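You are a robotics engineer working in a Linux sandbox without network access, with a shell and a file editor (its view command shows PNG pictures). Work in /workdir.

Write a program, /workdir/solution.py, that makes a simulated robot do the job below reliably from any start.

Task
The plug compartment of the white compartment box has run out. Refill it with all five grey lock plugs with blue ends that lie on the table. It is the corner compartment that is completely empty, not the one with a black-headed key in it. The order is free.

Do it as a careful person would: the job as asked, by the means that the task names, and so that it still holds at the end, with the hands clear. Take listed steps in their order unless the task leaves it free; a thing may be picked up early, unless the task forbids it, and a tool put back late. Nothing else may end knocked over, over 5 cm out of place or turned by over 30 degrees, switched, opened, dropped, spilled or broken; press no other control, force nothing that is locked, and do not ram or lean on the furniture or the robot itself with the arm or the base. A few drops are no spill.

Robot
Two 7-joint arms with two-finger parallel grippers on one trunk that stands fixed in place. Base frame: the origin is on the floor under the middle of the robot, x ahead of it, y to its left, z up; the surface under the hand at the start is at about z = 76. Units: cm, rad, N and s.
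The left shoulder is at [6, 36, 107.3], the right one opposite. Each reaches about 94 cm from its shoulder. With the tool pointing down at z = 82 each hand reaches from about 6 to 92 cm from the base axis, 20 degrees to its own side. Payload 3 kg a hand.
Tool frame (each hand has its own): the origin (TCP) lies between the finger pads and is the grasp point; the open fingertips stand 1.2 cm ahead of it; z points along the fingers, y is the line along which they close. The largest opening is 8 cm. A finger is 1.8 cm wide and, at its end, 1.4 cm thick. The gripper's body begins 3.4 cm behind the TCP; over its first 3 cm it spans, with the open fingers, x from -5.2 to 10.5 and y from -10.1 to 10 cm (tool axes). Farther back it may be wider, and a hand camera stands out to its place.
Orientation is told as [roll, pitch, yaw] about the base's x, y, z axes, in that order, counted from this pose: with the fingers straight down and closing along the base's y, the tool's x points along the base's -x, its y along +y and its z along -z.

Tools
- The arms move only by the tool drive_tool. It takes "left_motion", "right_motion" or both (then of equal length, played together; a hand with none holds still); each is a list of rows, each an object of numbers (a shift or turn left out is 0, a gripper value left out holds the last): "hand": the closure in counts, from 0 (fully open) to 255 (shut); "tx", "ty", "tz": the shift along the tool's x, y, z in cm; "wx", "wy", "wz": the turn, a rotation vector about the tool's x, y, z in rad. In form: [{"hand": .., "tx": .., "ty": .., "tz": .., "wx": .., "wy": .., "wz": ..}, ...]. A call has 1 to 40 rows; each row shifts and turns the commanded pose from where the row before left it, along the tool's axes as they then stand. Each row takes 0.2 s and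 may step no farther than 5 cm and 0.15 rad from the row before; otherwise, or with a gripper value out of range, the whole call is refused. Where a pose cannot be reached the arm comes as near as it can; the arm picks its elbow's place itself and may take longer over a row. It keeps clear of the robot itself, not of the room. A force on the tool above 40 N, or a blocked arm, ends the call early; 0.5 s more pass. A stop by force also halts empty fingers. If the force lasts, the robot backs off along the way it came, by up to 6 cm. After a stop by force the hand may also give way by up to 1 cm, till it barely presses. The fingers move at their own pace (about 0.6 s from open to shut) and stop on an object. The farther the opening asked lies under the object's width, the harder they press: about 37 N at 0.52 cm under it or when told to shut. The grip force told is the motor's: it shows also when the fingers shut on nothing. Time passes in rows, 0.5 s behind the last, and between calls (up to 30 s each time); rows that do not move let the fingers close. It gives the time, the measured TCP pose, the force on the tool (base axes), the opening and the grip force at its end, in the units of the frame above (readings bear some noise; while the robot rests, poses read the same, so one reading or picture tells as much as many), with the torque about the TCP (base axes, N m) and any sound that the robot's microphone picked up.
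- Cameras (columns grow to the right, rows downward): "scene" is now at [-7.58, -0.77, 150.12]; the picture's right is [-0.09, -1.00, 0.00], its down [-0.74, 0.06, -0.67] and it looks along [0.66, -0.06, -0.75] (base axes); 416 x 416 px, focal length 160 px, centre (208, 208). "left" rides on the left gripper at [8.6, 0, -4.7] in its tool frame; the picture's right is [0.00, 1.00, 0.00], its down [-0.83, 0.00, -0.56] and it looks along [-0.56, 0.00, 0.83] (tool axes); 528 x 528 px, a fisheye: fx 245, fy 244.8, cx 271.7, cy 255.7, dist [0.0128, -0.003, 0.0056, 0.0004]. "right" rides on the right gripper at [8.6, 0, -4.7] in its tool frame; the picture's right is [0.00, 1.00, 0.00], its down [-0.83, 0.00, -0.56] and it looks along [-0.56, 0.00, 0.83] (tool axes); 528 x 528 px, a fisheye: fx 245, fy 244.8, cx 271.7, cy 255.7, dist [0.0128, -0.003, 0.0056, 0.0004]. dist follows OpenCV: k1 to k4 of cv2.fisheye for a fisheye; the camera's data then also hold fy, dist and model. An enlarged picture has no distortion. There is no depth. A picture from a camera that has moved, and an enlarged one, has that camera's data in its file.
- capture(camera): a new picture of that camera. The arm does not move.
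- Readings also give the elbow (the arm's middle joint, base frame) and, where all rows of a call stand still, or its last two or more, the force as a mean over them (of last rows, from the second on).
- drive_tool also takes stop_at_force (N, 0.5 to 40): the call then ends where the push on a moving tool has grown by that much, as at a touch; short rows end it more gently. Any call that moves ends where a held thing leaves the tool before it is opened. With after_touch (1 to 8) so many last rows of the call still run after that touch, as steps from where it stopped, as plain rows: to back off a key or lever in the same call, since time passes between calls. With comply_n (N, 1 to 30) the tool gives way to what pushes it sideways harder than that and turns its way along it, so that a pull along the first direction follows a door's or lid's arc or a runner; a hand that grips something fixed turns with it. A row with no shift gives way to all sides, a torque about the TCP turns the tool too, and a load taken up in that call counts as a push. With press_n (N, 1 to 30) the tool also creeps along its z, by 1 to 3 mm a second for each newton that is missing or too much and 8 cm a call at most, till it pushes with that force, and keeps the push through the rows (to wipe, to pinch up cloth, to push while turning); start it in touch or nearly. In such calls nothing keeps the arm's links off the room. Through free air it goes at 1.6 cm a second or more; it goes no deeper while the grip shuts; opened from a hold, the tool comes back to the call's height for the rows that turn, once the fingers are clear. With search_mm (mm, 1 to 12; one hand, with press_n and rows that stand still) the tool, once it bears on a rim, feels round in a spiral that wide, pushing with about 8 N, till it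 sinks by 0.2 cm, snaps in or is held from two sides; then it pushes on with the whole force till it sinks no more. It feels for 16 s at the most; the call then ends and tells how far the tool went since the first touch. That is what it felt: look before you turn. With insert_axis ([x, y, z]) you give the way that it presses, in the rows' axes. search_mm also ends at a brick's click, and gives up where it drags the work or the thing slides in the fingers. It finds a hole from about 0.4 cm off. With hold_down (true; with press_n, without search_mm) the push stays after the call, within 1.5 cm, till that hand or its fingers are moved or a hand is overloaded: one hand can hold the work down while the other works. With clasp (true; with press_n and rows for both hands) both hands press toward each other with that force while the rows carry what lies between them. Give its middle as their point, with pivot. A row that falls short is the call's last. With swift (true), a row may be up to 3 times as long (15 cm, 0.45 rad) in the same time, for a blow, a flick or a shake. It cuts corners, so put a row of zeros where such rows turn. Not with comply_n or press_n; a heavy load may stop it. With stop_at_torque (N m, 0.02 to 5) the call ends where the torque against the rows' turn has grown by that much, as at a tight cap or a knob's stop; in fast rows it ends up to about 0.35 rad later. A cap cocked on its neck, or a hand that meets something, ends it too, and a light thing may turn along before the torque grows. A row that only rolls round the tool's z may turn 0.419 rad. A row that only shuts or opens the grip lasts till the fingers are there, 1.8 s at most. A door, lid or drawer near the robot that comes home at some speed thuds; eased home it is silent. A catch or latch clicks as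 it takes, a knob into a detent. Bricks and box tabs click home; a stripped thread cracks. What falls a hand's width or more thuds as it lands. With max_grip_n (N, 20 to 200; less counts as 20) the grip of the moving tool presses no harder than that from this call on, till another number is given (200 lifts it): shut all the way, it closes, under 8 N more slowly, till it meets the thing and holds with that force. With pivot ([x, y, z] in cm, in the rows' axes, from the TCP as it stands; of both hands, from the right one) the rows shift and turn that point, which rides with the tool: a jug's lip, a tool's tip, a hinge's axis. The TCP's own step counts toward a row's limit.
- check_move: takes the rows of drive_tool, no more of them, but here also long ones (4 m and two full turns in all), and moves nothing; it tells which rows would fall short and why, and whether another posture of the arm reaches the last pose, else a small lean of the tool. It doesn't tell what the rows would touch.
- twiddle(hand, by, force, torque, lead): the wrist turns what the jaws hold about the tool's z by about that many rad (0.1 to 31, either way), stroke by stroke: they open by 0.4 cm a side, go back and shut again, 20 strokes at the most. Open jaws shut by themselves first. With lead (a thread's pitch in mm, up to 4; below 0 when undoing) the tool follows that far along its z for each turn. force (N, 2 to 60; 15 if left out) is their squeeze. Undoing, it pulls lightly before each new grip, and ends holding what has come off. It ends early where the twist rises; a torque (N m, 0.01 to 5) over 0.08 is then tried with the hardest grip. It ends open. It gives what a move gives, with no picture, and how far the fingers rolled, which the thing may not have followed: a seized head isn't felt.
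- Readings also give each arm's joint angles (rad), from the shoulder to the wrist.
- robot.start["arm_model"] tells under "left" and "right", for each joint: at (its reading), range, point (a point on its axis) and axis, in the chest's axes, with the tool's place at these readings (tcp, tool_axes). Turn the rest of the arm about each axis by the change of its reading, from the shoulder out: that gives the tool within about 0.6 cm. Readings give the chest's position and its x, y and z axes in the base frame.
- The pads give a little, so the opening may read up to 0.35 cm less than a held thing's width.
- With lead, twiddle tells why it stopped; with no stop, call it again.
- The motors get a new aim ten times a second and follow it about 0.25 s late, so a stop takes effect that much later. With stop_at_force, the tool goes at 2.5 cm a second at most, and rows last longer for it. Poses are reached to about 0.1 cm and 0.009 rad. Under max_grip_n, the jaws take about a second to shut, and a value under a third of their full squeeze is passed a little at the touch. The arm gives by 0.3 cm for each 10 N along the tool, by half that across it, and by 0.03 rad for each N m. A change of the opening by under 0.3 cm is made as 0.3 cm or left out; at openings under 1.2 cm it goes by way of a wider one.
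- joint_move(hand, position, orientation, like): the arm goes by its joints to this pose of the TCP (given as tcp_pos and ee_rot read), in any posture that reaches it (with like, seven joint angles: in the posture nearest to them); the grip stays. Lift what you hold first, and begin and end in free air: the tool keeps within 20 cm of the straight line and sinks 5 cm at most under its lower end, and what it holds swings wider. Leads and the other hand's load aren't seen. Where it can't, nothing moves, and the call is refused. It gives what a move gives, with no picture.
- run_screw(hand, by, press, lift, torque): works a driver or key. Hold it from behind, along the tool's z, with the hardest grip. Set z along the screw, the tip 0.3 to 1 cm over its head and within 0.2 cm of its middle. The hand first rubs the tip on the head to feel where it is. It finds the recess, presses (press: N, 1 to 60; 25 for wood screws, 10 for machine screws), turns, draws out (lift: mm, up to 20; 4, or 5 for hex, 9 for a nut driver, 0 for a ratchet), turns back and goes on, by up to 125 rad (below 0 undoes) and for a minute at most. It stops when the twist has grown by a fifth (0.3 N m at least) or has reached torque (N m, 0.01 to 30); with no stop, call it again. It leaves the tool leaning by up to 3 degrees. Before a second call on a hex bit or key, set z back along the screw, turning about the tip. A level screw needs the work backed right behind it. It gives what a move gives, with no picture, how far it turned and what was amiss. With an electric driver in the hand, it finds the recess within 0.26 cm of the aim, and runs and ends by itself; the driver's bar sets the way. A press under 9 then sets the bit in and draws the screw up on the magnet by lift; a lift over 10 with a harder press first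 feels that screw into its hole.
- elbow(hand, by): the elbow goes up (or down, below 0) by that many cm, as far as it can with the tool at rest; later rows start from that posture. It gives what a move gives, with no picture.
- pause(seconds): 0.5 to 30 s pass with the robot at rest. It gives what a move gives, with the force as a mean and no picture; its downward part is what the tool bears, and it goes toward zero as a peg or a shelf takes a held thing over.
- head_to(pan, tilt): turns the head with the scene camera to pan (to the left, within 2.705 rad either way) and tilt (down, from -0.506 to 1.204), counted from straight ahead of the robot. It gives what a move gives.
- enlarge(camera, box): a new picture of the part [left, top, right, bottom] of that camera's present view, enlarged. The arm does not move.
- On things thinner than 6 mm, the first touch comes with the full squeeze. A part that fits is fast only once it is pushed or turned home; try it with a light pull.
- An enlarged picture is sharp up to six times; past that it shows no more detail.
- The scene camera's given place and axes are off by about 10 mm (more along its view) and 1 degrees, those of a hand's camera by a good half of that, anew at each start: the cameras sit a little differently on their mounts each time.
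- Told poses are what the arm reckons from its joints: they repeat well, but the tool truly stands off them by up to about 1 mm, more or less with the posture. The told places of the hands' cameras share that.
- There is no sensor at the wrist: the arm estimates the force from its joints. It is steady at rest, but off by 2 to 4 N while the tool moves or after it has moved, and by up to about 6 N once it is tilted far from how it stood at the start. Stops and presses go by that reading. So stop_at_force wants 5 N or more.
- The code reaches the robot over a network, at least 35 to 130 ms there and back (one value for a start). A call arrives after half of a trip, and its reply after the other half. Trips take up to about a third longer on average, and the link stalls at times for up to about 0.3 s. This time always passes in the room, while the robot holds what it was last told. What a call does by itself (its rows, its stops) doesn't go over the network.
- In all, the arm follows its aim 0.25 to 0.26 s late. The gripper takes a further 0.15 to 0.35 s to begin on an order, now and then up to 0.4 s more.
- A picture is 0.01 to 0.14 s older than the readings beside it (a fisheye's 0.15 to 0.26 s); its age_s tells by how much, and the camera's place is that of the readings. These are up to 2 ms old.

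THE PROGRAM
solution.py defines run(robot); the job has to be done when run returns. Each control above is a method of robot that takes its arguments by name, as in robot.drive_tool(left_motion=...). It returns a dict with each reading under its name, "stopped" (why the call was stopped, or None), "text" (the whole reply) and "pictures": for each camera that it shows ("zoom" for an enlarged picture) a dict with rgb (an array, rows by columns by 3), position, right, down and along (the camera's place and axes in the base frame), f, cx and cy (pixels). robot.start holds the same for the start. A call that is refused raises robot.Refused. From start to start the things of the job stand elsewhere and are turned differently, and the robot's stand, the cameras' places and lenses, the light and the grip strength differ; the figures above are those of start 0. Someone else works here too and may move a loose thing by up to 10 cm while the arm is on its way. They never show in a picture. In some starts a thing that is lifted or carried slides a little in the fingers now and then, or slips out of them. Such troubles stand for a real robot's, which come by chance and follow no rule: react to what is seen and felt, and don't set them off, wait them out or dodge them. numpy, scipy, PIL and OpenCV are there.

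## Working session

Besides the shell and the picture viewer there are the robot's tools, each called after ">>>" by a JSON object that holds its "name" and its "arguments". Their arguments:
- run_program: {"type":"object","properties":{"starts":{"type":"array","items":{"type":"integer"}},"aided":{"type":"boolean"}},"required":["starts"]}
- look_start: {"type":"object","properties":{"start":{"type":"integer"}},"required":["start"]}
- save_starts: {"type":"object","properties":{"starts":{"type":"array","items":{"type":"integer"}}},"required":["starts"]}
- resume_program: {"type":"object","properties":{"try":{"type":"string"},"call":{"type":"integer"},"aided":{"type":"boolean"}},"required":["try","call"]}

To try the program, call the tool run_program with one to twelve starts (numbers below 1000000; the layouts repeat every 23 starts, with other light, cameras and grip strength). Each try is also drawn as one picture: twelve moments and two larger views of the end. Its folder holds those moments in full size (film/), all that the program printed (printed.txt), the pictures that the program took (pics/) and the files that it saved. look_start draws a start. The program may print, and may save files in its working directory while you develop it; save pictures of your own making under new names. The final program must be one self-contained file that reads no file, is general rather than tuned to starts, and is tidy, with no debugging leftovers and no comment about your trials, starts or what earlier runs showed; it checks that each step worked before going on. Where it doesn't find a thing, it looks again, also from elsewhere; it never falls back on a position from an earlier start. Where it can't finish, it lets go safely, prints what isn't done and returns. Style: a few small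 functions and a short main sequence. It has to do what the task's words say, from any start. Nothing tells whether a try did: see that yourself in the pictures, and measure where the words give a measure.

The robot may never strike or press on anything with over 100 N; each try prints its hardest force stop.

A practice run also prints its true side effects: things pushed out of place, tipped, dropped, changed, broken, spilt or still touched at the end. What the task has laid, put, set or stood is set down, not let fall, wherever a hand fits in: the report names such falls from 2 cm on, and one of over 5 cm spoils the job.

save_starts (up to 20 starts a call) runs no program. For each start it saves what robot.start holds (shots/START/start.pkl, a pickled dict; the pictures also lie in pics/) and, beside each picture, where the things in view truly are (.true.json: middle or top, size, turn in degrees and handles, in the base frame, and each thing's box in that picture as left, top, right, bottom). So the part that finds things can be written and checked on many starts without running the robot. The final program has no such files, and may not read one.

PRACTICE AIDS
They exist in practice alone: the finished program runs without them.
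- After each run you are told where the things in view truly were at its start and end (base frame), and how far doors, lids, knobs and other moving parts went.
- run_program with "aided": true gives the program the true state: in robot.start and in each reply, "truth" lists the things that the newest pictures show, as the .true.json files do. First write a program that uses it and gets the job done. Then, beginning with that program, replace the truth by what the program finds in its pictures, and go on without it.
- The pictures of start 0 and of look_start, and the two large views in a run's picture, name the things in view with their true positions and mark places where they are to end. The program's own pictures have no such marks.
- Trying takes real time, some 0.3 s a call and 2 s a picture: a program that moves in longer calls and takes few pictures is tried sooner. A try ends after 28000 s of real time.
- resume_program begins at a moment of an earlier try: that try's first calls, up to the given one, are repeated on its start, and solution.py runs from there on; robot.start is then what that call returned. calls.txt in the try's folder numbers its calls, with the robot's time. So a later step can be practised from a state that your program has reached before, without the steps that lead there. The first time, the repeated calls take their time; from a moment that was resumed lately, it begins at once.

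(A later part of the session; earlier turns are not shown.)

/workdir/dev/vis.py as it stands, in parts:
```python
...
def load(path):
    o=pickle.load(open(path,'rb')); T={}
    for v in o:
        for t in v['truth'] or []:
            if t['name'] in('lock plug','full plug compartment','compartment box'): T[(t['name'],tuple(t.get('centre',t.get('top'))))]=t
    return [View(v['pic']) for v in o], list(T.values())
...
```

>>> {"name": "run_program", "arguments": {"starts": [1024,1025,1026,1027,1028,1029,1030,1031,1032,1033,1034]}}

```text
start 1024: the program ran to its end; ended at 480 s after 211 calls; force stops 0; side effects: none; picture: runs/018_start1024/film.png
truly, at the start (base frame, cm): lock plug middle [61.7, 23.6, 76.7], turned 58.0 degrees; full plug compartment top [81.5, 9.8, 76.3], turned 91.0 degrees; lock plug middle [76.5, 18.3, 76.7], turned 107.0 degrees; lock plug middle [45.8, 30.1, 76.7], turned -148.0 degrees; lock plug middle [50.5, 6.7, 76.7], turned 91.0 degrees; lock plug middle [55.1, -8.7, 76.7], turned -109.0 degrees; second key middle [56.7, 34.2, 77.3], turned to 52.3 degrees (shut -150.0, open 150.0); key pair middle [60.4, 34.3, 78.2], turned -49.0 degrees; key ring middle [57.7, 36.5, 77.6], turned to 30.6 degrees (shut -150.0, open 150.0); second key middle [51.8, 35.4, 76.4], turned to 5.3 degrees (shut -150.0, open 150.0); key middle [56.9, 28.3, 76.3], turned 117.0 degrees; key pair middle [57.7, 31.1, 76.3], turned -62.0 degrees; key ring middle [55.9, 34.2, 76.3], turned to 6.9 degrees (shut -150.0, open 150.0); second key middle [55.9, 37.8, 77.2], turned to -37.2 degrees (shut -150.0, open 150.0); key pair middle [62.4, 36.4, 79.4], turned 172.0 degrees; key ring middle [58.7, 34.6, 76.9], turned to 0.6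 degrees (shut -150.0, open 150.0)
truly, at the end (base frame, cm): lock plug middle [84.2, 9.9, 77.0], turned 16.0 degrees; full plug compartment top [81.5, 9.8, 76.3], turned 91.0 degrees; lock plug middle [81.2, 11.8, 77.0], turned 91.0 degrees; lock plug middle [79.2, 9.7, 78.2], turned 179.0 degrees; lock plug middle [82.1, 7.9, 77.0], turned -74.0 degrees; high-window wafer middle [87.1, 13.2, 76.3], turned 89.0 degrees; high-window wafer middle [88.2, 13.0, 76.4], turned -32.0 degrees; high-window wafer middle [86.9, 14.1, 76.2], turned -75.0 degrees; high-window wafer middle [87.8, 12.4, 76.1], turned 1.0 degrees; high-window wafer middle [89.0, 11.5, 76.3], turned -119.0 degrees; high-window wafer middle [88.3, 14.2, 76.5], turned -92.0 degrees; high-window wafer middle [88.9, 12.4, 76.3], turned -135.0 degrees; compartment box middle [77.1, 0.7, 78.4], turned 91.0 degrees; high-window wafer middle [89.8, 11.3, 76.2], turned -135.0 degrees; high-window wafer middle [89.1, 14.3, 76.3], turned -144.0 degrees; high-window wafer middle [89.3, 13.9, 76.3], turned -115.0 degrees
truly, parts that move: second key turns from -150 (shut) to 150 (open) degrees: 52.3 at the start, 52.3 to 52.3 on the way, 52.3 at the end; key ring turns from -150 (shut) to 150 (open) degrees: 30.6 at the start, 30.6 to 30.6 on the way, 30.6 at the end; second key turns from -150 (shut) to 150 (open) degrees: 5.3 at the start, 5.3 to 5.3 on the way, 5.3 at the end; key ring turns from -150 (shut) to 150 (open) degrees: 6.9 at the start, 6.9 to 6.9 on the way, 6.9 at the end; second key turns from -150 (shut) to 150 (open) degrees: -37.2 at the start, -37.2 to -37.2 on the way, -37.2 at the end; key ring turns from -150 (shut) to 150 (open) degrees: 0.6 at the start, 0.6 to 0.6 on the way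, 0.6 at the end; key ring turns from -150 (shut) to 150 (open) degrees: -37.9 at the start, -40.8 to 6.9 on the way, -39.6 at the end; second key turns from -150 (shut) to 150 (open) degrees: -3.5 at the start, -3.5 to -3.5 on the way, -3.5 at the end
Done: all 5 plugs are in the compartment.

start 1025: the program ran to its end; ended at 498 s after 218 calls; force stops 0; side effects: none; picture: runs/018_start1025/film.png
truly, at the start (base frame, cm): lock plug middle [69.2, 14.6, 76.7], turned -123.0 degrees; full plug compartment top [81.5, 4.8, 76.3], turned 91.0 degrees; lock plug middle [60.8, -1.8, 76.7], turned 141.0 degrees; lock plug middle [85.3, 22.9, 76.7], turned -102.0 degrees; lock plug middle [56.8, 6.7, 76.7], turned 39.0 degrees; lock plug middle [49.4, -11.6, 76.7], turned -36.0 degrees; key pair middle [62.4, 31.4, 79.4], turned 172.0 degrees; key ring middle [65.9, 30.8, 78.8], turned to -6.8 degrees (shut -150.0, open 150.0); second key middle [67.6, 32.6, 79.4], turned to 47.5 degrees (shut -150.0, open 150.0); key pair middle [60.4, 29.3, 78.2], turned -49.0 degrees; key ring middle [63.4, 27.4, 77.6], turned to -6.4 degrees (shut -150.0, open 150.0); second key middle [66.7, 25.7, 77.9], turned to 1.8 degrees (shut -150.0, open 150.0); second key middle [64.6, 33.7, 78.7], turned to 37.5 degrees (shut -150.0, open 150.0); second key middle [64.5, 25.4, 77.5], turned to 39.9 degrees (shut -150.0, open 150.0); key pair middle [62.6, 30.9, 77.6], turned 106.0 degrees; key pair middle [66.5, 32.0, 78.9], turned -111.0 degrees
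truly, at the end (base frame, cm): full plug compartment top [81.5, 4.8, 76.3], turned 91.0 degrees; lock plug middle [84.3, 4.4, 77.0], turned 146.0 degrees; lock plug middle [81.1, 6.8, 77.0], turned -88.0 degrees; lock plug middle [79.0, 4.8, 78.2], turned 0.0 degrees; lock plug middle [82.6, 2.4, 77.0], turned 104.0 degrees; compartment box middle [77.1, -4.3, 78.4], turned 91.0 degrees; high-window wafer middle [80.9, -12.5, 76.4], turned 17.0 degrees; raised-window wafer middle [79.6, -13.4, 76.4], turned 53.0 degrees; key middle [63.2, 7.5, 76.3], turned -102.0 degrees; key middle [84.8, -13.0, 76.6], turned 90.0 degrees; key pair middle [75.5, 23.3, 76.4], turned -4.0 degrees; key ring middle [72.2, 24.4, 76.4], turned to -39.6 degrees (shut -150.0, open 150.0); second key middle [76.4, 27.9, 76.9], turned to 51.1 degrees (shut -150.0, open 150.0); key middle [75.4, 27.6, 76.3], turned -173.0 degrees; second key middle [70.2, 25.4, 76.3], turned to 32.5 degrees (shut -150.0, open 150.0); second key middle [69.0, 25.4, 76.9], turned to 24.1 degrees (shut -150.0, open 150.0)
truly, parts that move: key ring turns from -150 (shut) to 150 (open) degrees: -6.8 at the start, -6.8 to -6.8 on the way, -6.8 at the end; second key turns from -150 (shut) to 150 (open) degrees: 47.5 at the start, 47.5 to 47.5 on the way, 47.5 at the end; key ring turns from -150 (shut) to 150 (open) degrees: -6.4 at the start, -6.4 to -6.4 on the way, -6.4 at the end; second key turns from -150 (shut) to 150 (open) degrees: 1.8 at the start, 1.8 to 1.8 on the way, 1.8 at the end; second key turns from -150 (shut) to 150 (open) degrees: 37.5 at the start, 37.5 to 37.5 on the way, 37.5 at the end; second key turns from -150 (shut) to 150 (open) degrees: 39.9 at the start, 39.9 to 39.9 on the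 way, 39.9 at the end; key ring turns from -150 (shut) to 150 (open) degrees: -37.9 at the start, -39.6 to 6.9 on the way, -39.6 at the end; second key turns from -150 (shut) to 150 (open) degrees: -3.5 at the start, -3.5 to -3.5 on the way, -3.5 at the end
Done: all 5 plugs are in the compartment.

start 1026: the program ran to its end; ended at 467 s after 211 calls; force stops 0; side effects: none; picture: runs/018_start1026/film.png
truly, at the start (base frame, cm): lock plug middle [92.6, 31.7, 76.7], turned -77.0 degrees; full plug compartment top [86.5, 14.8, 76.3], turned 91.0 degrees; lock plug middle [73.6, 27.4, 76.7], turned -46.0 degrees; lock plug middle [54.9, 26.9, 76.7], turned -133.0 degrees; lock plug middle [52.7, 1.5, 76.7], turned 161.0 degrees; lock plug middle [60.5, 20.6, 76.7], turned 173.0 degrees; second key middle [56.8, 40.4, 76.4], turned to 5.3 degrees (shut -150.0, open 150.0); key ring middle [58.0, 42.5, 76.4], turned to 30.3 degrees (shut -150.0, open 150.0); second key middle [38.9, 54.3, 76.4], turned to 20.0 degrees (shut -150.0, open 150.0); second key middle [60.9, 42.8, 77.2], turned to -37.2 degrees (shut -150.0, open 150.0); key pair middle [60.8, 44.6, 76.5], turned 28.0 degrees; second key middle [61.7, 39.2, 77.3], turned to 52.3 degrees (shut -150.0, open 150.0); second key middle [60.5, 41.4, 76.3], turned to -49.4 degrees (shut -150.0, open 150.0); key ring middle [62.7, 41.5, 77.6], turned to 30.6 degrees (shut -150.0, open 150.0); key ring middle [38.2, 56.5, 76.3], turned to 6.0 degrees (shut -150.0, open 150.0); key pair middle [65.4, 39.3, 78.2], turned -49.0 degrees
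truly, at the end (base frame, cm): lock plug middle [86.5, 14.7, 77.0], turned -126.0 degrees; full plug compartment top [86.5, 14.8, 76.3], turned 91.0 degrees; lock plug middle [84.0, 15.0, 77.0], turned 5.0 degrees; lock plug middle [86.6, 16.8, 77.8], turned -80.0 degrees; lock plug middle [88.9, 14.3, 77.0], turned 168.0 degrees; lock plug middle [84.0, 13.7, 77.4], turned -156.0 degrees; compartment box middle [82.1, 5.7, 78.4], turned 91.0 degrees; key middle [68.2, 17.5, 76.3], turned -102.0 degrees; raised-window wafer middle [84.6, -3.4, 76.4], turned 53.0 degrees; key pair middle [80.5, 33.3, 76.4], turned -4.0 degrees; key middle [89.8, -3.0, 76.6], turned 90.0 degrees; key ring middle [77.2, 34.4, 76.4], turned to -39.6 degrees (shut -150.0, open 150.0); second key middle [81.4, 37.9, 76.9], turned to 51.1 degrees (shut -150.0, open 150.0); second key middle [75.2, 35.4, 76.3], turned to 32.5 degrees (shut -150.0, open 150.0); second key middle [74.0, 35.4, 76.9], turned to 24.1 degrees (shut -150.0, open 150.0); key middle [80.4, 37.6, 76.3], turned -173.0 degrees
truly, parts that move: second key turns from -150 (shut) to 150 (open) degrees: 5.3 at the start, 5.3 to 5.3 on the way, 5.3 at the end; key ring turns from -150 (shut) to 150 (open) degrees: 30.3 at the start, 30.3 to 30.3 on the way, 30.3 at the end; second key turns from -150 (shut) to 150 (open) degrees: 20 at the start, 20 to 20 on the way, 20 at the end; second key turns from -150 (shut) to 150 (open) degrees: -37.2 at the start, -37.2 to -37.2 on the way, -37.2 at the end; second key turns from -150 (shut) to 150 (open) degrees: 52.3 at the start, 52.3 to 52.3 on the way, 52.3 at the end; second key turns from -150 (shut) to 150 (open) degrees: -49.4 at the start, -49.4 to -49.4 on the way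, -49.4 at the end; key ring turns from -150 (shut) to 150 (open) degrees: 30.6 at the start, 30.6 to 30.6 on the way, 30.6 at the end; key ring turns from -150 (shut) to 150 (open) degrees: 6 at the start, 6 to 6 on the way, 6 at the end
Done: all 5 plugs are in the compartment.

start 1027: the program ran to its end; ended at 507 s after 214 calls; force stops 0; side effects: none; picture: runs/018_start1027/film.png
truly, at the start (base frame, cm): lock plug middle [92.2, 41.2, 76.7], turned -41.0 degrees; full plug compartment top [81.5, 9.8, 76.3], turned 91.0 degrees; lock plug middle [68.3, 18.8, 76.7], turned -33.0 degrees; lock plug middle [48.0, 13.9, 76.7], turned -126.0 degrees; lock plug middle [58.1, 12.6, 76.7], turned 86.0 degrees; lock plug middle [59.8, 0.5, 76.7], turned -106.0 degrees; second key middle [51.8, 35.4, 76.4], turned to 5.3 degrees (shut -150.0, open 150.0); second key middle [56.6, 34.3, 77.3], turned to 52.3 degrees (shut -150.0, open 150.0); second key middle [55.9, 37.8, 77.2], turned to -37.2 degrees (shut -150.0, open 150.0); key ring middle [57.7, 36.5, 77.6], turned to 30.6 degrees (shut -150.0, open 150.0); second key middle [55.4, 36.4, 76.3], turned to -49.4 degrees (shut -150.0, open 150.0); key pair middle [55.7, 39.6, 76.5], turned 28.0 degrees; key pair middle [57.7, 31.1, 76.3], turned -62.0 degrees; key pair middle [60.4, 34.3, 78.2], turned -49.0 degrees; key middle [56.9, 28.3, 76.3], turned 117.0 degrees; key middle [58.9, 34.5, 77.5], turned -149.0 degrees
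truly, at the end (base frame, cm): lock plug middle [84.3, 9.0, 77.0], turned -31.0 degrees; full plug compartment top [81.5, 9.8, 76.3], turned 91.0 degrees; lock plug middle [81.0, 8.0, 77.0], turned 91.0 degrees; lock plug middle [82.0, 11.7, 77.0], turned -95.0 degrees; lock plug middle [79.0, 9.7, 77.0], turned 1.0 degrees; lock plug middle [80.6, 11.9, 77.0], turned -88.0 degrees; compartment box middle [77.1, 0.7, 78.4], turned 91.0 degrees; high-window wafer middle [80.9, -7.5, 76.4], turned 17.0 degrees; raised-window wafer middle [79.6, -8.4, 76.4], turned 53.0 degrees; key middle [63.2, 12.5, 76.3], turned -102.0 degrees; key middle [84.8, -8.0, 76.6], turned 90.0 degrees; key pair middle [75.5, 28.4, 76.4], turned -4.0 degrees; key ring middle [72.2, 29.4, 76.4], turned to -39.6 degrees (shut -150.0, open 150.0); second key middle [76.4, 33.0, 76.9], turned to 51.1 degrees (shut -150.0, open 150.0); second key middle [70.2, 30.5, 76.3], turned to 32.5 degrees (shut -150.0, open 150.0); key middle [75.4, 32.6, 76.3], turned -173.0 degrees
truly, parts that move: second key turns from -150 (shut) to 150 (open) degrees: 5.3 at the start, 5.3 to 5.3 on the way, 5.3 at the end; second key turns from -150 (shut) to 150 (open) degrees: 52.3 at the start, 52.3 to 52.3 on the way, 52.3 at the end; second key turns from -150 (shut) to 150 (open) degrees: -37.2 at the start, -37.2 to -37.2 on the way, -37.2 at the end; key ring turns from -150 (shut) to 150 (open) degrees: 30.6 at the start, -39.6 to 45.3 on the way, -39.6 at the end; second key turns from -150 (shut) to 150 (open) degrees: -49.4 at the start, -49.4 to -49.4 on the way, -49.4 at the end; second key turns from -150 (shut) to 150 (open) degrees: -3.5 at the start, -3.5 to -3.5 on the way, -3.5 at the end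; second key turns from -150 (shut) to 150 (open) degrees: -14 at the start, -14 to -14 on the way, -14 at the end; second key turns from -150 (shut) to 150 (open) degrees: 3.8 at the start, 3.8 to 3.8 on the way, 3.8 at the end
Done: all 5 plugs are in the compartment.

start 1028: the program ran to its end; ended at 502 s after 215 calls; force stops 1, the hardest at 40 N; side effects: none; picture: runs/018_start1028/film.png
truly, at the start (base frame, cm): lock plug middle [87.3, 20.9, 76.7], turned -172.0 degrees; full plug compartment top [81.5, 4.8, 76.3], turned 91.0 degrees; lock plug middle [69.9, 20.4, 76.7], turned 179.0 degrees; lock plug middle [52.5, 14.5, 76.7], turned -44.0 degrees; lock plug middle [63.9, 1.3, 76.7], turned 140.0 degrees; lock plug middle [52.7, 6.6, 76.7], turned 130.0 degrees; second key middle [55.9, 32.8, 77.2], turned to -37.2 degrees (shut -150.0, open 150.0); key ring middle [57.7, 31.5, 77.6], turned to 30.6 degrees (shut -150.0, open 150.0); key pair middle [62.4, 31.4, 79.4], turned 172.0 degrees; key middle [57.1, 39.2, 76.3], turned 24.0 degrees; second key middle [56.9, 41.5, 76.6], turned to -3.5 degrees (shut -150.0, open 150.0); key pair middle [55.7, 34.6, 76.5], turned 28.0 degrees; key pair middle [60.4, 29.3, 78.2], turned -49.0 degrees; key middle [55.8, 44.4, 76.9], turned -149.0 degrees; key ring middle [53.0, 32.5, 76.4], turned to 30.3 degrees (shut -150.0, open 150.0); second key middle [64.6, 33.7, 78.7], turned to 37.5 degrees (shut -150.0, open 150.0)
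truly, at the end (base frame, cm): lock plug middle [80.6, 5.2, 77.0], turned -148.0 degrees; full plug compartment top [81.5, 4.8, 76.3], turned 91.0 degrees; lock plug middle [78.5, 4.9, 77.5], turned 180.0 degrees; lock plug middle [80.8, 7.3, 77.5], turned 96.0 degrees; lock plug middle [81.8, 2.5, 77.0], turned -74.0 degrees; lock plug middle [83.8, 5.1, 77.0], turned -179.0 degrees; high-window wafer middle [87.1, 8.2, 76.3], turned 89.0 degrees; high-window wafer middle [86.9, 9.1, 76.2], turned -75.0 degrees; high-window wafer middle [88.2, 8.1, 76.4], turned -32.0 degrees; high-window wafer middle [87.7, 7.4, 76.1], turned 1.0 degrees; high-window wafer middle [89.0, 6.6, 76.3], turned -119.0 degrees; high-window wafer middle [88.3, 9.3, 76.5], turned -92.0 degrees; high-window wafer middle [88.9, 7.4, 76.3], turned -135.0 degrees; compartment box middle [77.1, -4.3, 78.4], turned 91.0 degrees; high-window wafer middle [87.8, 9.7, 76.2], turned -52.0 degrees; high-window wafer middle [89.8, 6.3, 76.2], turned -135.0 degrees
truly, parts that move: second key turns from -150 (shut) to 150 (open) degrees: -37.2 at the start, -37.2 to -37.2 on the way, -37.2 at the end; key ring turns from -150 (shut) to 150 (open) degrees: 30.6 at the start, 30.6 to 30.6 on the way, 30.6 at the end; second key turns from -150 (shut) to 150 (open) degrees: -3.5 at the start, -3.5 to -3.5 on the way, -3.5 at the end; key ring turns from -150 (shut) to 150 (open) degrees: 30.3 at the start, 30.3 to 30.3 on the way, 30.3 at the end; second key turns from -150 (shut) to 150 (open) degrees: 37.5 at the start, 37.5 to 37.5 on the way, 37.5 at the end; second key turns from -150 (shut) to 150 (open) degrees: 3.8 at the start, 3.8 to 3.8 on the way, 3.8 at the end; second key turns from -150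 (shut) to 150 (open) degrees: -14 at the start, -14 to -14 on the way, -14 at the end; key ring turns from -150 (shut) to 150 (open) degrees: -37.9 at the start, -39.6 to 6.9 on the way, -39.6 at the end
Done: all 5 plugs are in the compartment.

start 1029: the program ran to its end; ended at 502 s after 214 calls; force stops 0; side effects: none; picture: runs/018_start1029/film.png
truly, at the start (base frame, cm): lock plug middle [90.8, 16.3, 76.7], turned 104.0 degrees; full plug compartment top [81.5, -0.2, 76.3], turned 91.0 degrees; lock plug middle [78.2, 12.5, 76.7], turned 91.0 degrees; lock plug middle [83.2, 17.0, 76.7], turned 95.0 degrees; lock plug middle [51.2, -9.6, 76.7], turned 173.0 degrees; lock plug middle [57.4, 4.7, 76.7], turned -53.0 degrees; key pair middle [60.4, 24.3, 78.2], turned -49.0 degrees; key pair middle [62.4, 26.4, 79.4], turned 172.0 degrees; second key middle [56.7, 24.3, 77.3], turned to 52.3 degrees (shut -150.0, open 150.0); second key middle [55.9, 27.8, 77.2], turned to -37.2 degrees (shut -150.0, open 150.0); second key middle [51.8, 25.4, 76.4], turned to 5.3 degrees (shut -150.0, open 150.0); key middle [58.9, 24.5, 77.5], turned -149.0 degrees; second key middle [55.4, 26.4, 76.3], turned to -49.4 degrees (shut -150.0, open 150.0); key pair middle [55.7, 29.6, 76.5], turned 28.0 degrees; second key middle [64.6, 28.7, 78.7], turned to 37.5 degrees (shut -150.0, open 150.0); key pair middle [57.7, 21.1, 76.3], turned -62.0 degrees
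truly, at the end (base frame, cm): lock plug middle [82.7, -0.5, 77.0], turned 54.0 degrees; full plug compartment top [81.5, -0.2, 76.3], turned 91.0 degrees; lock plug middle [81.3, 1.5, 77.0], turned 94.0 degrees; lock plug middle [79.0, -0.2, 77.0], turned -178.0 degrees; lock plug middle [79.2, -0.3, 78.3], turned -179.0 degrees; lock plug middle [84.2, -0.4, 77.7], turned 166.0 degrees; compartment box middle [77.1, -9.3, 78.4], turned 91.0 degrees; key middle [63.2, 2.5, 76.3], turned -102.0 degrees; key pair middle [75.5, 18.4, 76.4], turned -4.0 degrees; raised-window wafer middle [79.6, -18.4, 76.4], turned 53.0 degrees; key middle [84.8, -18.0, 76.6], turned 90.0 degrees; key ring middle [72.2, 19.4, 76.4], turned to -39.6 degrees (shut -150.0, open 150.0); second key middle [70.2, 20.5, 76.3], turned to 32.5 degrees (shut -150.0, open 150.0); second key middle [69.0, 20.5, 76.9], turned to 24.1 degrees (shut -150.0, open 150.0); second key middle [76.4, 23.0, 76.9], turned to 51.1 degrees (shut -150.0, open 150.0); key middle [75.4, 22.6, 76.3], turned -173.0 degrees
truly, parts that move: second key turns from -150 (shut) to 150 (open) degrees: 52.3 at the start, 52.3 to 52.3 on the way, 52.3 at the end; second key turns from -150 (shut) to 150 (open) degrees: -37.2 at the start, -37.2 to -37.2 on the way, -37.2 at the end; second key turns from -150 (shut) to 150 (open) degrees: 5.3 at the start, 5.3 to 5.3 on the way, 5.3 at the end; second key turns from -150 (shut) to 150 (open) degrees: -49.4 at the start, -49.4 to -49.4 on the way, -49.4 at the end; second key turns from -150 (shut) to 150 (open) degrees: 37.5 at the start, 37.5 to 37.5 on the way, 37.5 at the end; second key turns from -150 (shut) to 150 (open) degrees: 3.8 at the start, 3.8 to 51.1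 on the way, 32.5 at the end; key ring turns from -150 (shut) to 150 (open) degrees: -37.9 at the start, -40.8 to 30.6 on the way, -39.6 at the end; second key turns from -150 (shut) to 150 (open) degrees: -2.8 at the start, -2.8 to -2.8 on the way, -2.8 at the end
Done: all 5 plugs are in the compartment.

start 1030: the program ran to its end; ended at 496 s after 214 calls; force stops 0; side effects: none; picture: runs/018_start1030/film.png
truly, at the start (base frame, cm): lock plug middle [91.4, 29.8, 76.7], turned 32.0 degrees; full plug compartment top [81.5, 14.8, 76.3], turned 91.0 degrees; lock plug middle [59.2, 13.7, 76.7], turned 5.0 degrees; lock plug middle [59.5, 26.3, 76.7], turned -155.0 degrees; lock plug middle [47.1, -0.5, 76.7], turned -159.0 degrees; lock plug middle [53.7, 16.3, 76.7], turned -149.0 degrees; second key middle [55.9, 42.8, 77.2], turned to -37.2 degrees (shut -150.0, open 150.0); key ring middle [57.7, 41.5, 77.6], turned to 30.6 degrees (shut -150.0, open 150.0); second key middle [56.7, 39.2, 77.3], turned to 52.3 degrees (shut -150.0, open 150.0); second key middle [51.8, 40.4, 76.4], turned to 5.3 degrees (shut -150.0, open 150.0); key pair middle [60.4, 39.3, 78.2], turned -49.0 degrees; key pair middle [55.8, 44.6, 76.5], turned 28.0 degrees; key pair middle [62.4, 41.4, 79.4], turned 172.0 degrees; second key middle [55.5, 41.4, 76.3], turned to -49.4 degrees (shut -150.0, open 150.0); key middle [58.9, 39.5, 77.5], turned -149.0 degrees; key pair middle [57.5, 42.3, 76.6], turned -151.0 degrees
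truly, at the end (base frame, cm): lock plug middle [83.8, 15.6, 77.0], turned 35.0 degrees; full plug compartment top [81.5, 14.8, 76.3], turned 91.0 degrees; lock plug middle [81.3, 12.7, 77.0], turned 91.0 degrees; lock plug middle [81.1, 16.7, 77.0], turned -74.0 degrees; lock plug middle [79.1, 14.6, 77.0], turned -176.0 degrees; lock plug middle [84.4, 13.2, 77.0], turned -166.0 degrees; compartment box middle [77.1, 5.6, 78.4], turned 91.0 degrees; high-window wafer middle [80.9, -2.5, 76.4], turned 17.0 degrees; centre-window wafer middle [78.4, -3.1, 76.4], turned -45.0 degrees; raised-window wafer middle [79.6, -3.4, 76.4], turned 53.0 degrees; key middle [63.2, 17.5, 76.3], turned -102.0 degrees; key middle [84.8, -3.0, 76.6], turned 90.0 degrees; key pair middle [75.5, 33.3, 76.4], turned -4.0 degrees; key ring middle [72.2, 34.4, 76.4], turned to -39.6 degrees (shut -150.0, open 150.0); second key middle [76.4, 37.9, 76.9], turned to 51.1 degrees (shut -150.0, open 150.0); key middle [75.4, 37.6, 76.3], turned -173.0 degrees
truly, parts that move: second key turns from -150 (shut) to 150 (open) degrees: -37.2 at the start, -37.2 to -37.2 on the way, -37.2 at the end; key ring turns from -150 (shut) to 150 (open) degrees: 30.6 at the start, -40.8 to 30.6 on the way, -39.6 at the end; second key turns from -150 (shut) to 150 (open) degrees: 52.3 at the start, 52.3 to 52.3 on the way, 52.3 at the end; second key turns from -150 (shut) to 150 (open) degrees: 5.3 at the start, 5.3 to 5.3 on the way, 5.3 at the end; second key turns from -150 (shut) to 150 (open) degrees: -49.4 at the start, -49.4 to -49.4 on the way, -49.4 at the end; second key turns from -150 (shut) to 150 (open) degrees: -3.5 at the start, -3.5 to -3.5 on the way, -3.5 at the end; second key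 turns from -150 (shut) to 150 (open) degrees: -2.8 at the start, -2.8 to -2.8 on the way, -2.8 at the end; second key turns from -150 (shut) to 150 (open) degrees: 39.9 at the start, 39.9 to 39.9 on the way, 39.9 at the end
Done: all 5 plugs are in the compartment.

start 1031: the program ran to its end; ended at 488 s after 212 calls; force stops 0; side effects: none; picture: runs/018_start1031/film.png
truly, at the start (base frame, cm): lock plug middle [91.8, 27.8, 76.7], turned -81.0 degrees; full plug compartment top [81.5, 14.8, 76.3], turned 91.0 degrees; lock plug middle [70.2, 25.3, 76.7], turned -136.0 degrees; lock plug middle [58.1, 15.1, 76.7], turned -69.0 degrees; lock plug middle [52.7, -3.5, 76.7], turned 30.0 degrees; lock plug middle [50.7, 11.5, 76.7], turned 62.0 degrees; second key middle [56.6, 39.3, 77.3], turned to 52.3 degrees (shut -150.0, open 150.0); key pair middle [60.4, 39.3, 78.2], turned -49.0 degrees; key ring middle [57.7, 41.5, 77.6], turned to 30.6 degrees (shut -150.0, open 150.0); second key middle [51.8, 40.4, 76.4], turned to 5.3 degrees (shut -150.0, open 150.0); second key middle [55.9, 42.8, 77.2], turned to -37.2 degrees (shut -150.0, open 150.0); key pair middle [62.4, 41.4, 79.4], turned 172.0 degrees; key pair middle [57.7, 36.1, 76.3], turned -62.0 degrees; key middle [58.9, 39.5, 77.5], turned -149.0 degrees; second key middle [55.4, 41.4, 76.3], turned to -49.4 degrees (shut -150.0, open 150.0); key middle [56.9, 33.3, 76.3], turned 117.0 degrees
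truly, at the end (base frame, cm): lock plug middle [81.8, 17.2, 77.0], turned 8.0 degrees; full plug compartment top [81.6, 14.8, 76.3], turned 91.0 degrees; lock plug middle [81.6, 12.7, 77.0], turned -103.0 degrees; lock plug middle [79.4, 15.2, 77.0], turned 1.0 degrees; lock plug middle [84.0, 15.3, 77.0], turned -15.0 degrees; lock plug middle [79.2, 12.6, 77.0], turned 12.0 degrees; compartment box middle [77.2, 5.7, 78.4], turned 91.0 degrees; high-window wafer middle [80.9, -2.5, 76.4], turned 17.0 degrees; centre-window wafer middle [78.4, -3.0, 76.4], turned -45.0 degrees; raised-window wafer middle [79.6, -3.4, 76.4], turned 53.0 degrees; key middle [63.2, 17.5, 76.3], turned -102.0 degrees; key middle [84.8, -3.0, 76.6], turned 90.0 degrees; key pair middle [75.5, 33.4, 76.4], turned -4.0 degrees; key ring middle [72.2, 34.4, 76.4], turned to -39.6 degrees (shut -150.0, open 150.0); second key middle [76.4, 38.0, 76.9], turned to 51.1 degrees (shut -150.0, open 150.0); key middle [75.4, 37.6, 76.3], turned -173.0 degrees
truly, parts that move: second key turns from -150 (shut) to 150 (open) degrees: 52.3 at the start, 52.3 to 52.3 on the way, 52.3 at the end; key ring turns from -150 (shut) to 150 (open) degrees: 30.6 at the start, -40.8 to 30.6 on the way, -39.6 at the end; second key turns from -150 (shut) to 150 (open) degrees: 5.3 at the start, 5.3 to 5.3 on the way, 5.3 at the end; second key turns from -150 (shut) to 150 (open) degrees: -37.2 at the start, -37.2 to -37.2 on the way, -37.2 at the end; second key turns from -150 (shut) to 150 (open) degrees: -49.4 at the start, -49.4 to -49.4 on the way, -49.4 at the end; second key turns from -150 (shut) to 150 (open) degrees: -3.5 at the start, -3.5 to -3.5 on the way, -3.5 at the end; second key turns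 from -150 (shut) to 150 (open) degrees: 37.5 at the start, 37.5 to 37.5 on the way, 37.5 at the end; second key turns from -150 (shut) to 150 (open) degrees: -2.8 at the start, -2.8 to -2.8 on the way, -2.8 at the end
Done: all 5 plugs are in the compartment.

start 1032: the program ran to its end; ended at 544 s after 235 calls; force stops 0; side effects: none; picture: runs/018_start1032/film.png
truly, at the start (base frame, cm): lock plug middle [62.6, 26.4, 76.7], turned 30.0 degrees; full plug compartment top [81.5, 14.8, 76.3], turned 91.0 degrees; lock plug middle [87.1, 28.0, 76.7], turned -1.0 degrees; lock plug middle [71.8, 24.4, 76.7], turned -118.0 degrees; lock plug middle [59.6, 18.4, 76.7], turned -43.0 degrees; lock plug middle [55.4, -0.8, 76.7], turned 5.0 degrees; compartment box middle [77.1, 5.7, 78.4], turned 91.0 degrees; key middle [84.8, -3.0, 76.6], turned 90.0 degrees; key ring middle [57.7, 41.5, 77.6], turned to 30.6 degrees (shut -150.0, open 150.0); key pair middle [62.4, 41.4, 79.4], turned 172.0 degrees; second key middle [55.9, 42.8, 77.2], turned to -37.2 degrees (shut -150.0, open 150.0); key pair middle [60.4, 39.3, 78.2], turned -49.0 degrees; second key middle [56.7, 39.2, 77.3], turned to 52.3 degrees (shut -150.0, open 150.0); key ring middle [53.0, 42.5, 76.4], turned to 30.3 degrees (shut -150.0, open 150.0); key pair middle [55.8, 44.6, 76.5], turned 28.0 degrees; second key middle [64.6, 43.7, 78.7], turned to 37.5 degrees (shut -150.0, open 150.0)
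truly, at the end (base frame, cm): lock plug middle [78.9, 14.7, 77.0], turned 1.0 degrees; full plug compartment top [81.5, 14.8, 76.3], turned 91.0 degrees; lock plug middle [83.7, 15.4, 77.0], turned -2.0 degrees; lock plug middle [81.0, 16.8, 77.0], turned -104.0 degrees; lock plug middle [82.1, 13.3, 77.0], turned 109.0 degrees; lock plug middle [80.7, 12.6, 77.0], turned 102.0 degrees; high-window wafer middle [87.1, 18.2, 76.3], turned 89.0 degrees; high-window wafer middle [88.2, 18.0, 76.4], turned -32.0 degrees; high-window wafer middle [86.9, 19.1, 76.2], turned -75.0 degrees; high-window wafer middle [87.8, 17.4, 76.1], turned 1.0 degrees; compartment box middle [77.1, 5.7, 78.4], turned 91.0 degrees; high-window wafer middle [89.0, 16.5, 76.3], turned -119.0 degrees; high-window wafer middle [88.3, 19.2, 76.5], turned -92.0 degrees; high-window wafer middle [88.9, 17.4, 76.3], turned -135.0 degrees; high-window wafer middle [88.9, 18.0, 76.3], turned 127.0 degrees; high-window wafer middle [87.8, 19.7, 76.2], turned -52.0 degrees
truly, parts that move: key ring turns from -150 (shut) to 150 (open) degrees: 30.6 at the start, 30.6 to 30.6 on the way, 30.6 at the end; second key turns from -150 (shut) to 150 (open) degrees: -37.2 at the start, -37.2 to -37.2 on the way, -37.2 at the end; second key turns from -150 (shut) to 150 (open) degrees: 52.3 at the start, 52.3 to 52.3 on the way, 52.3 at the end; key ring turns from -150 (shut) to 150 (open) degrees: 30.3 at the start, 30.3 to 30.3 on the way, 30.3 at the end; second key turns from -150 (shut) to 150 (open) degrees: 37.5 at the start, 37.5 to 37.5 on the way, 37.5 at the end; second key turns from -150 (shut) to 150 (open) degrees: 5.3 at the start, 5.3 to 5.3 on the way, 5.3 at the end; second key turns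 from -150 (shut) to 150 (open) degrees: -49.4 at the start, -49.4 to -49.4 on the way, -49.4 at the end; second key turns from -150 (shut) to 150 (open) degrees: -3.5 at the start, -3.5 to -3.5 on the way, -3.5 at the end
Done: all 5 plugs are in the compartment.

start 1033: the program ran to its end; ended at 473 s after 210 calls; force stops 0; side effects: none; picture: runs/018_start1033/film.png
truly, at the start (base frame, cm): lock plug middle [83.6, 13.1, 76.7], turned 92.0 degrees; full plug compartment top [81.5, 4.8, 76.3], turned 91.0 degrees; lock plug middle [58.7, 17.8, 76.7], turned -45.0 degrees; lock plug middle [58.1, 1.9, 76.7], turned -25.0 degrees; lock plug middle [59.0, 7.8, 76.7], turned 94.0 degrees; lock plug middle [49.8, 9.5, 76.7], turned -41.0 degrees; key pair middle [62.4, 31.4, 79.4], turned 172.0 degrees; key pair middle [60.4, 29.3, 78.2], turned -49.0 degrees; key ring middle [57.7, 31.5, 77.6], turned to 30.6 degrees (shut -150.0, open 150.0); second key middle [64.6, 33.7, 78.7], turned to 37.5 degrees (shut -150.0, open 150.0); second key middle [67.5, 32.6, 79.4], turned to 47.5 degrees (shut -150.0, open 150.0); second key middle [56.7, 29.3, 77.3], turned to 52.3 degrees (shut -150.0, open 150.0); key pair middle [62.5, 30.9, 77.6], turned 106.0 degrees; key middle [58.9, 29.5, 77.5], turned -149.0 degrees; key pair middle [66.5, 32.0, 78.9], turned -111.0 degrees; second key middle [55.9, 32.8, 77.2], turned to -37.2 degrees (shut -150.0, open 150.0)
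truly, at the end (base frame, cm): lock plug middle [82.1, 6.8, 77.0], turned 91.0 degrees; full plug compartment top [81.5, 4.8, 76.3], turned 91.0 degrees; lock plug middle [84.4, 3.6, 77.0], turned -14.0 degrees; lock plug middle [79.1, 4.8, 77.0], turned 1.0 degrees; lock plug middle [81.7, 2.5, 77.0], turned 106.0 degrees; lock plug middle [79.1, 4.7, 78.3], turned 1.0 degrees; high-window wafer middle [87.1, 8.2, 76.3], turned 89.0 degrees; high-window wafer middle [88.2, 8.1, 76.4], turned -32.0 degrees; high-window wafer middle [86.9, 9.1, 76.2], turned -75.0 degrees; high-window wafer middle [87.7, 7.4, 76.1], turned 1.0 degrees; high-window wafer middle [89.0, 6.6, 76.3], turned -119.0 degrees; compartment box middle [77.1, -4.3, 78.4], turned 91.0 degrees; high-window wafer middle [88.3, 9.3, 76.5], turned -92.0 degrees; high-window wafer middle [88.9, 7.4, 76.3], turned -135.0 degrees; high-window wafer middle [89.8, 6.3, 76.2], turned -135.0 degrees; high-window wafer middle [89.3, 8.9, 76.3], turned -115.0 degrees
truly, parts that move: key ring turns from -150 (shut) to 150 (open) degrees: 30.6 at the start, -40.8 to 30.6 on the way, -39.6 at the end; second key turns from -150 (shut) to 150 (open) degrees: 37.5 at the start, 37.5 to 37.5 on the way, 37.5 at the end; second key turns from -150 (shut) to 150 (open) degrees: 47.5 at the start, 47.5 to 47.5 on the way, 47.5 at the end; second key turns from -150 (shut) to 150 (open) degrees: 52.3 at the start, 52.3 to 52.3 on the way, 52.3 at the end; second key turns from -150 (shut) to 150 (open) degrees: -37.2 at the start, -37.2 to -37.2 on the way, -37.2 at the end; second key turns from -150 (shut) to 150 (open) degrees: -3.5 at the start, -3.5 to -3.5 on the way, -3.5 at the end; second key turns from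 -150 (shut) to 150 (open) degrees: 3.8 at the start, 3.8 to 3.8 on the way, 3.8 at the end; second key turns from -150 (shut) to 150 (open) degrees: -14 at the start, -14 to -14 on the way, -14 at the end
Done: all 5 plugs are in the compartment.

start 1034: the program ran to its end; ended at 826 s after 386 calls; force stops 0; side effects: none; picture: runs/018_start1034/film.png
truly, at the start (base frame, cm): full plug compartment top [81.5, 9.8, 76.3], turned 91.0 degrees; lock plug middle [93.3, 29.0, 76.7], turned 151.0 degrees; lock plug middle [83.1, 21.7, 76.7], turned 163.0 degrees; lock plug middle [55.3, -7.1, 76.7], turned 104.0 degrees; lock plug middle [45.6, 20.1, 76.7], turned 101.0 degrees; second key middle [51.8, 35.4, 76.4], turned to 5.3 degrees (shut -150.0, open 150.0); second key middle [56.7, 34.2, 77.3], turned to 52.3 degrees (shut -150.0, open 150.0); key ring middle [57.7, 36.5, 77.6], turned to 30.6 degrees (shut -150.0, open 150.0); key ring middle [53.0, 37.5, 76.4], turned to 30.3 degrees (shut -150.0, open 150.0); second key middle [55.9, 37.8, 77.2], turned to -37.2 degrees (shut -150.0, open 150.0); key pair middle [60.4, 34.3, 78.2], turned -49.0 degrees; key pair middle [57.7, 31.1, 76.3], turned -62.0 degrees; second key middle [55.5, 36.4, 76.3], turned to -49.4 degrees (shut -150.0, open 150.0); key middle [56.9, 28.3, 76.3], turned 117.0 degrees; key pair middle [55.8, 39.6, 76.5], turned 28.0 degrees; key middle [58.9, 34.5, 77.5], turned -149.0 degrees
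truly, at the end (base frame, cm): lock plug middle [90.0, 3.3, 76.7], turned -84.0 degrees; full plug compartment top [81.5, 9.8, 76.3], turned 91.0 degrees; lock plug middle [83.4, 10.0, 77.0], turned -179.0 degrees; lock plug middle [81.1, 11.9, 77.0], turned -89.0 degrees; lock plug middle [81.2, 7.9, 77.0], turned 91.0 degrees; lock plug middle [79.1, 9.8, 77.0], turned -179.0 degrees; compartment box middle [77.1, 0.7, 78.4], turned 91.0 degrees; high-window wafer middle [87.1, 13.2, 76.3], turned 89.0 degrees; high-window wafer middle [87.8, 12.4, 76.1], turned 1.0 degrees; high-window wafer middle [89.0, 11.5, 76.3], turned -119.0 degrees; high-window wafer middle [88.2, 13.0, 76.4], turned -32.0 degrees; high-window wafer middle [88.9, 12.4, 76.3], turned -135.0 degrees; high-window wafer middle [86.9, 14.1, 76.2], turned -75.0 degrees; high-window wafer middle [89.8, 11.3, 76.2], turned -135.0 degrees; high-window wafer middle [88.3, 14.2, 76.5], turned -92.0 degrees; high-window wafer middle [87.8, 14.7, 76.2], turned -52.0 degrees
truly, parts that move: second key turns from -150 (shut) to 150 (open) degrees: 5.3 at the start, 5.3 to 5.3 on the way, 5.3 at the end; second key turns from -150 (shut) to 150 (open) degrees: 52.3 at the start, 52.3 to 52.3 on the way, 52.3 at the end; key ring turns from -150 (shut) to 150 (open) degrees: 30.6 at the start, 30.6 to 30.6 on the way, 30.6 at the end; key ring turns from -150 (shut) to 150 (open) degrees: 30.3 at the start, 30.3 to 30.3 on the way, 30.3 at the end; second key turns from -150 (shut) to 150 (open) degrees: -37.2 at the start, -37.2 to -37.2 on the way, -37.2 at the end; second key turns from -150 (shut) to 150 (open) degrees: -49.4 at the start, -49.4 to -49.4 on the way, -49.4 at the end; key ring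 turns from -150 (shut) to 150 (open) degrees: -37.9 at the start, -37.9 to -37.9 on the way, -37.9 at the end; second key turns from -150 (shut) to 150 (open) degrees: -3.5 at the start, -3.5 to -3.5 on the way, -3.5 at the end
The step 'transfer' failed: the hand cannot get at this plug.
The step 'transfer' failed: the hand did not arrive: out of reach.
The step 'transfer' failed: the hand cannot get at this plug.
The step 'transfer' failed: the hand cannot get at this plug.
The step 'transfer' failed: the hand cannot get at this plug.
The step 'transfer' failed: the hand cannot get at this plug.
The step 'transfer' failed: the hand cannot get at this plug.
Not done: 4 of 5 plugs were set down; the last survey still showed plugs near [[90.0, 5.0]]
```

```bash
cd /workdir && for r in 017_start1014 017_start1022 018_start1024 018_start1025; do echo $r; ls runs/$r; ls runs/$r/pics | grep png | tail -22 | tr '\n' ' '; echo; done; ls dev; tail -5 runs/018_start1024/calls.txt
```

```text
017_start1014
calls.txt
film
film.png
pics
printed.txt
solution.py
190_left.png 194_left.png 201_left.png 210_left.png 213_left.png 215_left.png 218_left.png 220_left.png 222_left.png 224_left.png 227_left.png 229_left.png 231_left.png 233_left.png 235_left.png 237_left.png 239_left.png 241_left.png 247_left.png 249_left.png 251_left.png 253_left.png 
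017_start1022
calls.txt
film
film.png
pics
printed.txt
solution.py
189_left.png 192_left.png 200_left.png 209_left.png 212_left.png 214_left.png 217_left.png 219_left.png 225_left.png 227_left.png 229_left.png 231_left.png 233_left.png 235_left.png 237_left.png 239_left.png 242_left.png 244_left.png 246_left.png 248_left.png 250_left.png 252_left.png 
018_start1024
calls.txt
film
film.png
pics
printed.txt
solution.py
191_left.png 194_left.png 202_left.png 211_left.png 214_left.png 216_left.png 219_left.png 221_left.png 223_left.png 225_left.png 227_left.png 230_left.png 232_left.png 234_left.png 236_left.png 238_left.png 240_left.png 242_left.png 244_left.png 247_left.png 249_left.png 251_left.png 
018_start1025
calls.txt
film
film.png
pics
printed.txt
solution.py
190_left.png 194_left.png 201_left.png 210_left.png 213_left.png 215_left.png 218_left.png 220_left.png 222_left.png 224_left.png 226_left.png 229_left.png 231_left.png 233_left.png 235_left.png 237_left.png 239_left.png 245_left.png 250_left.png 252_left.png 254_left.png 257_left.png 
base.py
build.sh
e1.py
e2.py
e3.py
e4.py
e5.py
final_v1.py
inject.py
inject2.py
m1.py
m2.py
m3.py
m4.py
m5.py
offline.py
p1_head.py
p2_vision.py
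p3_arm.py
p4_plan.py
p5_steps.py
t1.py
t10.py
t11.py
t2.py
t3.py
t4.py
t5.py
t6.py
t7.py
t8.py
t9.py
vis.py
wrap.py
207 472.4 s capture
208 476.2 s drive_tool
209 476.3 s capture
210 480.1 s drive_tool
211 480.2 s capture
```

```bash
cd /workdir && cut -c1-170 runs/018_start1032/calls.txt | awk '{print}' | sed -n 30,240p | cut -c1-110 | awk '{printf "%s | ", $0; if (NR%3==0) print ""}' | head -80
```

```text
30 57.0 s drive_tool | 31 60.0 s drive_tool | 32 64.5 s drive_tool | 
33 67.5 s drive_tool | 34 67.5 s capture | 35 71.4 s drive_tool | 
36 71.4 s capture | 37 75.2 s drive_tool | 38 75.3 s capture | 
39 79.0 s drive_tool | 40 79.1 s capture | 41 82.9 s drive_tool | 
42 83.0 s capture | 43 86.8 s drive_tool | 44 86.9 s capture | 
45 90.6 s drive_tool | 46 97.2 s drive_tool | 47 97.3 s capture | 
48 98.5 s drive_tool | 49 106.7 s drive_tool | 50 108.4 s drive_tool | 
51 113.1 s drive_tool | 52 118.1 s drive_tool | 53 118.2 s capture | 
54 126.8 s drive_tool | 55 128.0 s drive_tool | 56 129.6 s drive_tool | 
57 131.4 s drive_tool | 58 133.6 s drive_tool | 59 135.5 s drive_tool | 
60 137.1 s drive_tool | 61 138.4 s drive_tool | 62 138.5 s capture | 
63 142.3 s drive_tool | 64 142.3 s capture | 65 146.1 s drive_tool | 
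66 146.2 s capture | 67 148.5 s drive_tool | 68 148.6 s capture | 
69 152.4 s drive_tool | 70 152.5 s capture | 71 156.3 s drive_tool | 
72 156.3 s capture | 73 159.6 s drive_tool | 74 162.9 s drive_tool | 
75 163.0 s capture | 76 164.3 s drive_tool | 77 172.5 s drive_tool | 
78 174.1 s drive_tool | 79 179.0 s drive_tool | 80 184.0 s drive_tool | 
81 184.0 s capture | 82 192.6 s drive_tool | 83 194.0 s drive_tool | 
84 195.4 s drive_tool | 85 197.2 s drive_tool | 86 199.3 s drive_tool | 
87 201.5 s drive_tool | 88 203.1 s drive_tool | 89 206.7 s drive_tool | 
90 206.7 s capture | 91 210.5 s drive_tool | 92 210.6 s capture | 
93 214.4 s drive_tool | 94 214.5 s capture | 95 217.8 s drive_tool | 
96 217.8 s capture | 97 221.7 s drive_tool | 98 221.7 s capture | 
99 225.5 s drive_tool | 100 225.6 s capture | 101 228.9 s drive_tool | 
102 230.9 s drive_tool | 103 231.0 s capture | 104 232.2 s drive_tool | 
105 240.6 s drive_tool | 106 242.1 s drive_tool | 107 247.0 s drive_tool | 
108 253.4 s drive_tool | 109 253.4 s capture | 110 262.0 s drive_tool | 
111 263.4 s drive_tool | 112 265.0 s drive_tool | 113 266.8 s drive_tool | 
114 268.9 s drive_tool | 115 270.9 s drive_tool | 116 272.3 s drive_tool | 
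117 275.6 s drive_tool | 118 275.7 s capture | 119 279.5 s drive_tool | 
120 279.6 s capture | 121 283.4 s drive_tool | 122 283.5 s capture | 
123 286.4 s drive_tool | 124 286.5 s capture | 125 290.3 s drive_tool | 
126 290.4 s capture | 127 294.1 s drive_tool | 128 294.2 s capture | 
129 297.8 s drive_tool | 130 304.1 s drive_tool | 131 304.2 s capture | 
132 305.4 s drive_tool | 133 313.8 s drive_tool | 134 315.4 s drive_tool | 
135 320.2 s drive_tool | 136 325.2 s drive_tool | 137 325.3 s capture | 
138 333.9 s drive_tool | 139 335.5 s drive_tool | 140 336.9 s drive_tool | 
141 338.8 s drive_tool | 142 341.0 s drive_tool | 143 342.8 s drive_tool | 
144 344.4 s drive_tool | 145 345.5 s drive_tool | 146 345.6 s capture | 
147 349.4 s drive_tool | 148 349.5 s capture | 149 353.2 s drive_tool | 
150 353.3 s capture | 151 356.1 s drive_tool | 152 356.1 s capture | 
153 359.9 s drive_tool | 154 360.0 s capture | 155 363.8 s drive_tool | 
156 363.9 s capture | 157 367.7 s drive_tool | 158 370.7 s drive_tool | 
159 370.7 s capture | 160 371.9 s drive_tool | 161 380.1 s drive_tool | 
162 381.7 s drive_tool | 163 386.6 s drive_tool | 164 395.2 s drive_tool | 
165 396.2 s drive_tool | 166 396.2 s capture | 167 398.8 s drive_tool | 
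168 400.2 s drive_tool | 169 400.3 s capture | 170 404.1 s drive_tool | 
171 404.1 s capture | 172 407.9 s drive_tool | 173 408.0 s capture | 
174 416.7 s drive_tool | 175 423.4 s drive_tool | 176 425.0 s drive_tool | 
177 426.5 s drive_tool | 178 429.1 s drive_tool | 179 430.3 s drive_tool | 
180 430.4 s capture | 181 434.2 s drive_tool | 182 434.3 s capture | 
183 438.1 s drive_tool | 184 438.1 s capture | 185 446.5 s drive_tool | 
186 453.9 s drive_tool | 187 456.0 s drive_tool | 188 457.6 s drive_tool | 
189 458.9 s drive_tool | 190 460.7 s drive_tool | 191 462.9 s drive_tool | 
192 465.1 s drive_tool | 193 466.4 s drive_tool | 194 469.8 s drive_tool | 
195 469.9 s capture | 196 473.7 s drive_tool | 197 473.8 s capture | 
198 477.6 s drive_tool | 199 477.6 s capture | 200 479.8 s drive_tool | 
201 486.4 s drive_tool | 202 486.5 s capture | 203 489.3 s drive_tool | 
204 489.3 s capture | 205 491.9 s drive_tool | 206 492.0 s capture | 
207 494.4 s drive_tool | 208 494.5 s capture | 209 497.1 s drive_tool | 
210 497.1 s capture | 211 499.7 s drive_tool | 212 499.8 s capture | 
213 503.6 s drive_tool | 214 503.7 s capture | 215 507.5 s drive_tool | 
216 507.6 s capture | 217 510.1 s drive_tool | 218 510.2 s capture | 
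219 512.8 s drive_tool | 220 512.9 s capture | 221 515.1 s drive_tool | 
222 515.2 s capture | 223 518.4 s drive_tool | 224 518.4 s capture | 
225 522.2 s drive_tool | 226 524.4 s drive_tool | 227 527.9 s joint_move | 
228 529.5 s drive_tool | 229 529.6 s capture | 230 536.0 s drive_tool | 
231 536.0 s capture | 232 539.8 s drive_tool | 233 539.9 s capture | 
234 543.7 s drive_tool | 235 543.8 s capture | 
```

```bash
cd /workdir && cat runs/018_start1024/pics/214_left.json | head -c 900; echo; cat > /tmp/ends.py <<'E'
import sys, json, glob, numpy as np, cv2
from PIL import Image
def rect(path, centre, half=6.0, z=77.0, n=360):
    j=json.load(open(path[:-4]+'.json')); im=np.array(Image.open(path).convert('RGB'))
    ax=np.column_stack([j[k] for k in ('right','down','along')]); eye=np.array(j['position'])
    t=np.linspace(half,-half,n); X,Y=np.meshgrid(t+centre[0],t+centre[1],indexing='ij')
    P=np.dstack([X,Y,np.full(X.shape,z)]); x,y,zz=np.moveaxis((P-eye)@ax,-1,0)
    r=np.hypot(x,y)+1e-9; a=np.arctan2(r,zz); s=a*np.polyval(np.r_[j['dist'][::-1],1],a**2)/r
    f=j.get('f',j.get('fx'))
    return cv2.remap(im,np.float32(j['cx']+f*s*x),np.float32(j['cy']+j['fy']*s*y),cv2.INTER_CUBIC), eye
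rows=[]
for run,c in [('017_start1014',None),('017_start1022',None),('018_start1024',(81.5,9.8)),('018_start1025',(81.5,4.8))]:
    pics=sorted(glob.glob(f'runs/{run}/pics/*_left.png'))[-3:]
    if c is None:
        e=[np.array(json.load(open(p[:-4]+'.json'))['position']) for p in pics]
        c=(e[0][:2]+e[2][:2])/2
        print(run,c)
    rows.append(np.hstack([rect(p,c,7.0)[0] for p in pics]))
Image.fromarray(np.vstack(rows)).save('/tmp/ends.png')
E
python3 /tmp/ends.py
```

```text
{"position": [80.79, 18.71, 99.12], "right": [0.9801, 0.0043, 0.1986], "down": [-0.119, -0.7877, 0.6045], "along": [0.1591, -0.6161, -0.7714], "f": 245.0, "cx": 271.7, "cy": 255.7, "fy": 244.8, "dist": [0.0128, -0.003, 0.0056, 0.0004], "model": "fisheye", "age_s": 0.207}
017_start1014 [80.41   5.335]
017_start1022 [80.245  5.69 ]
```

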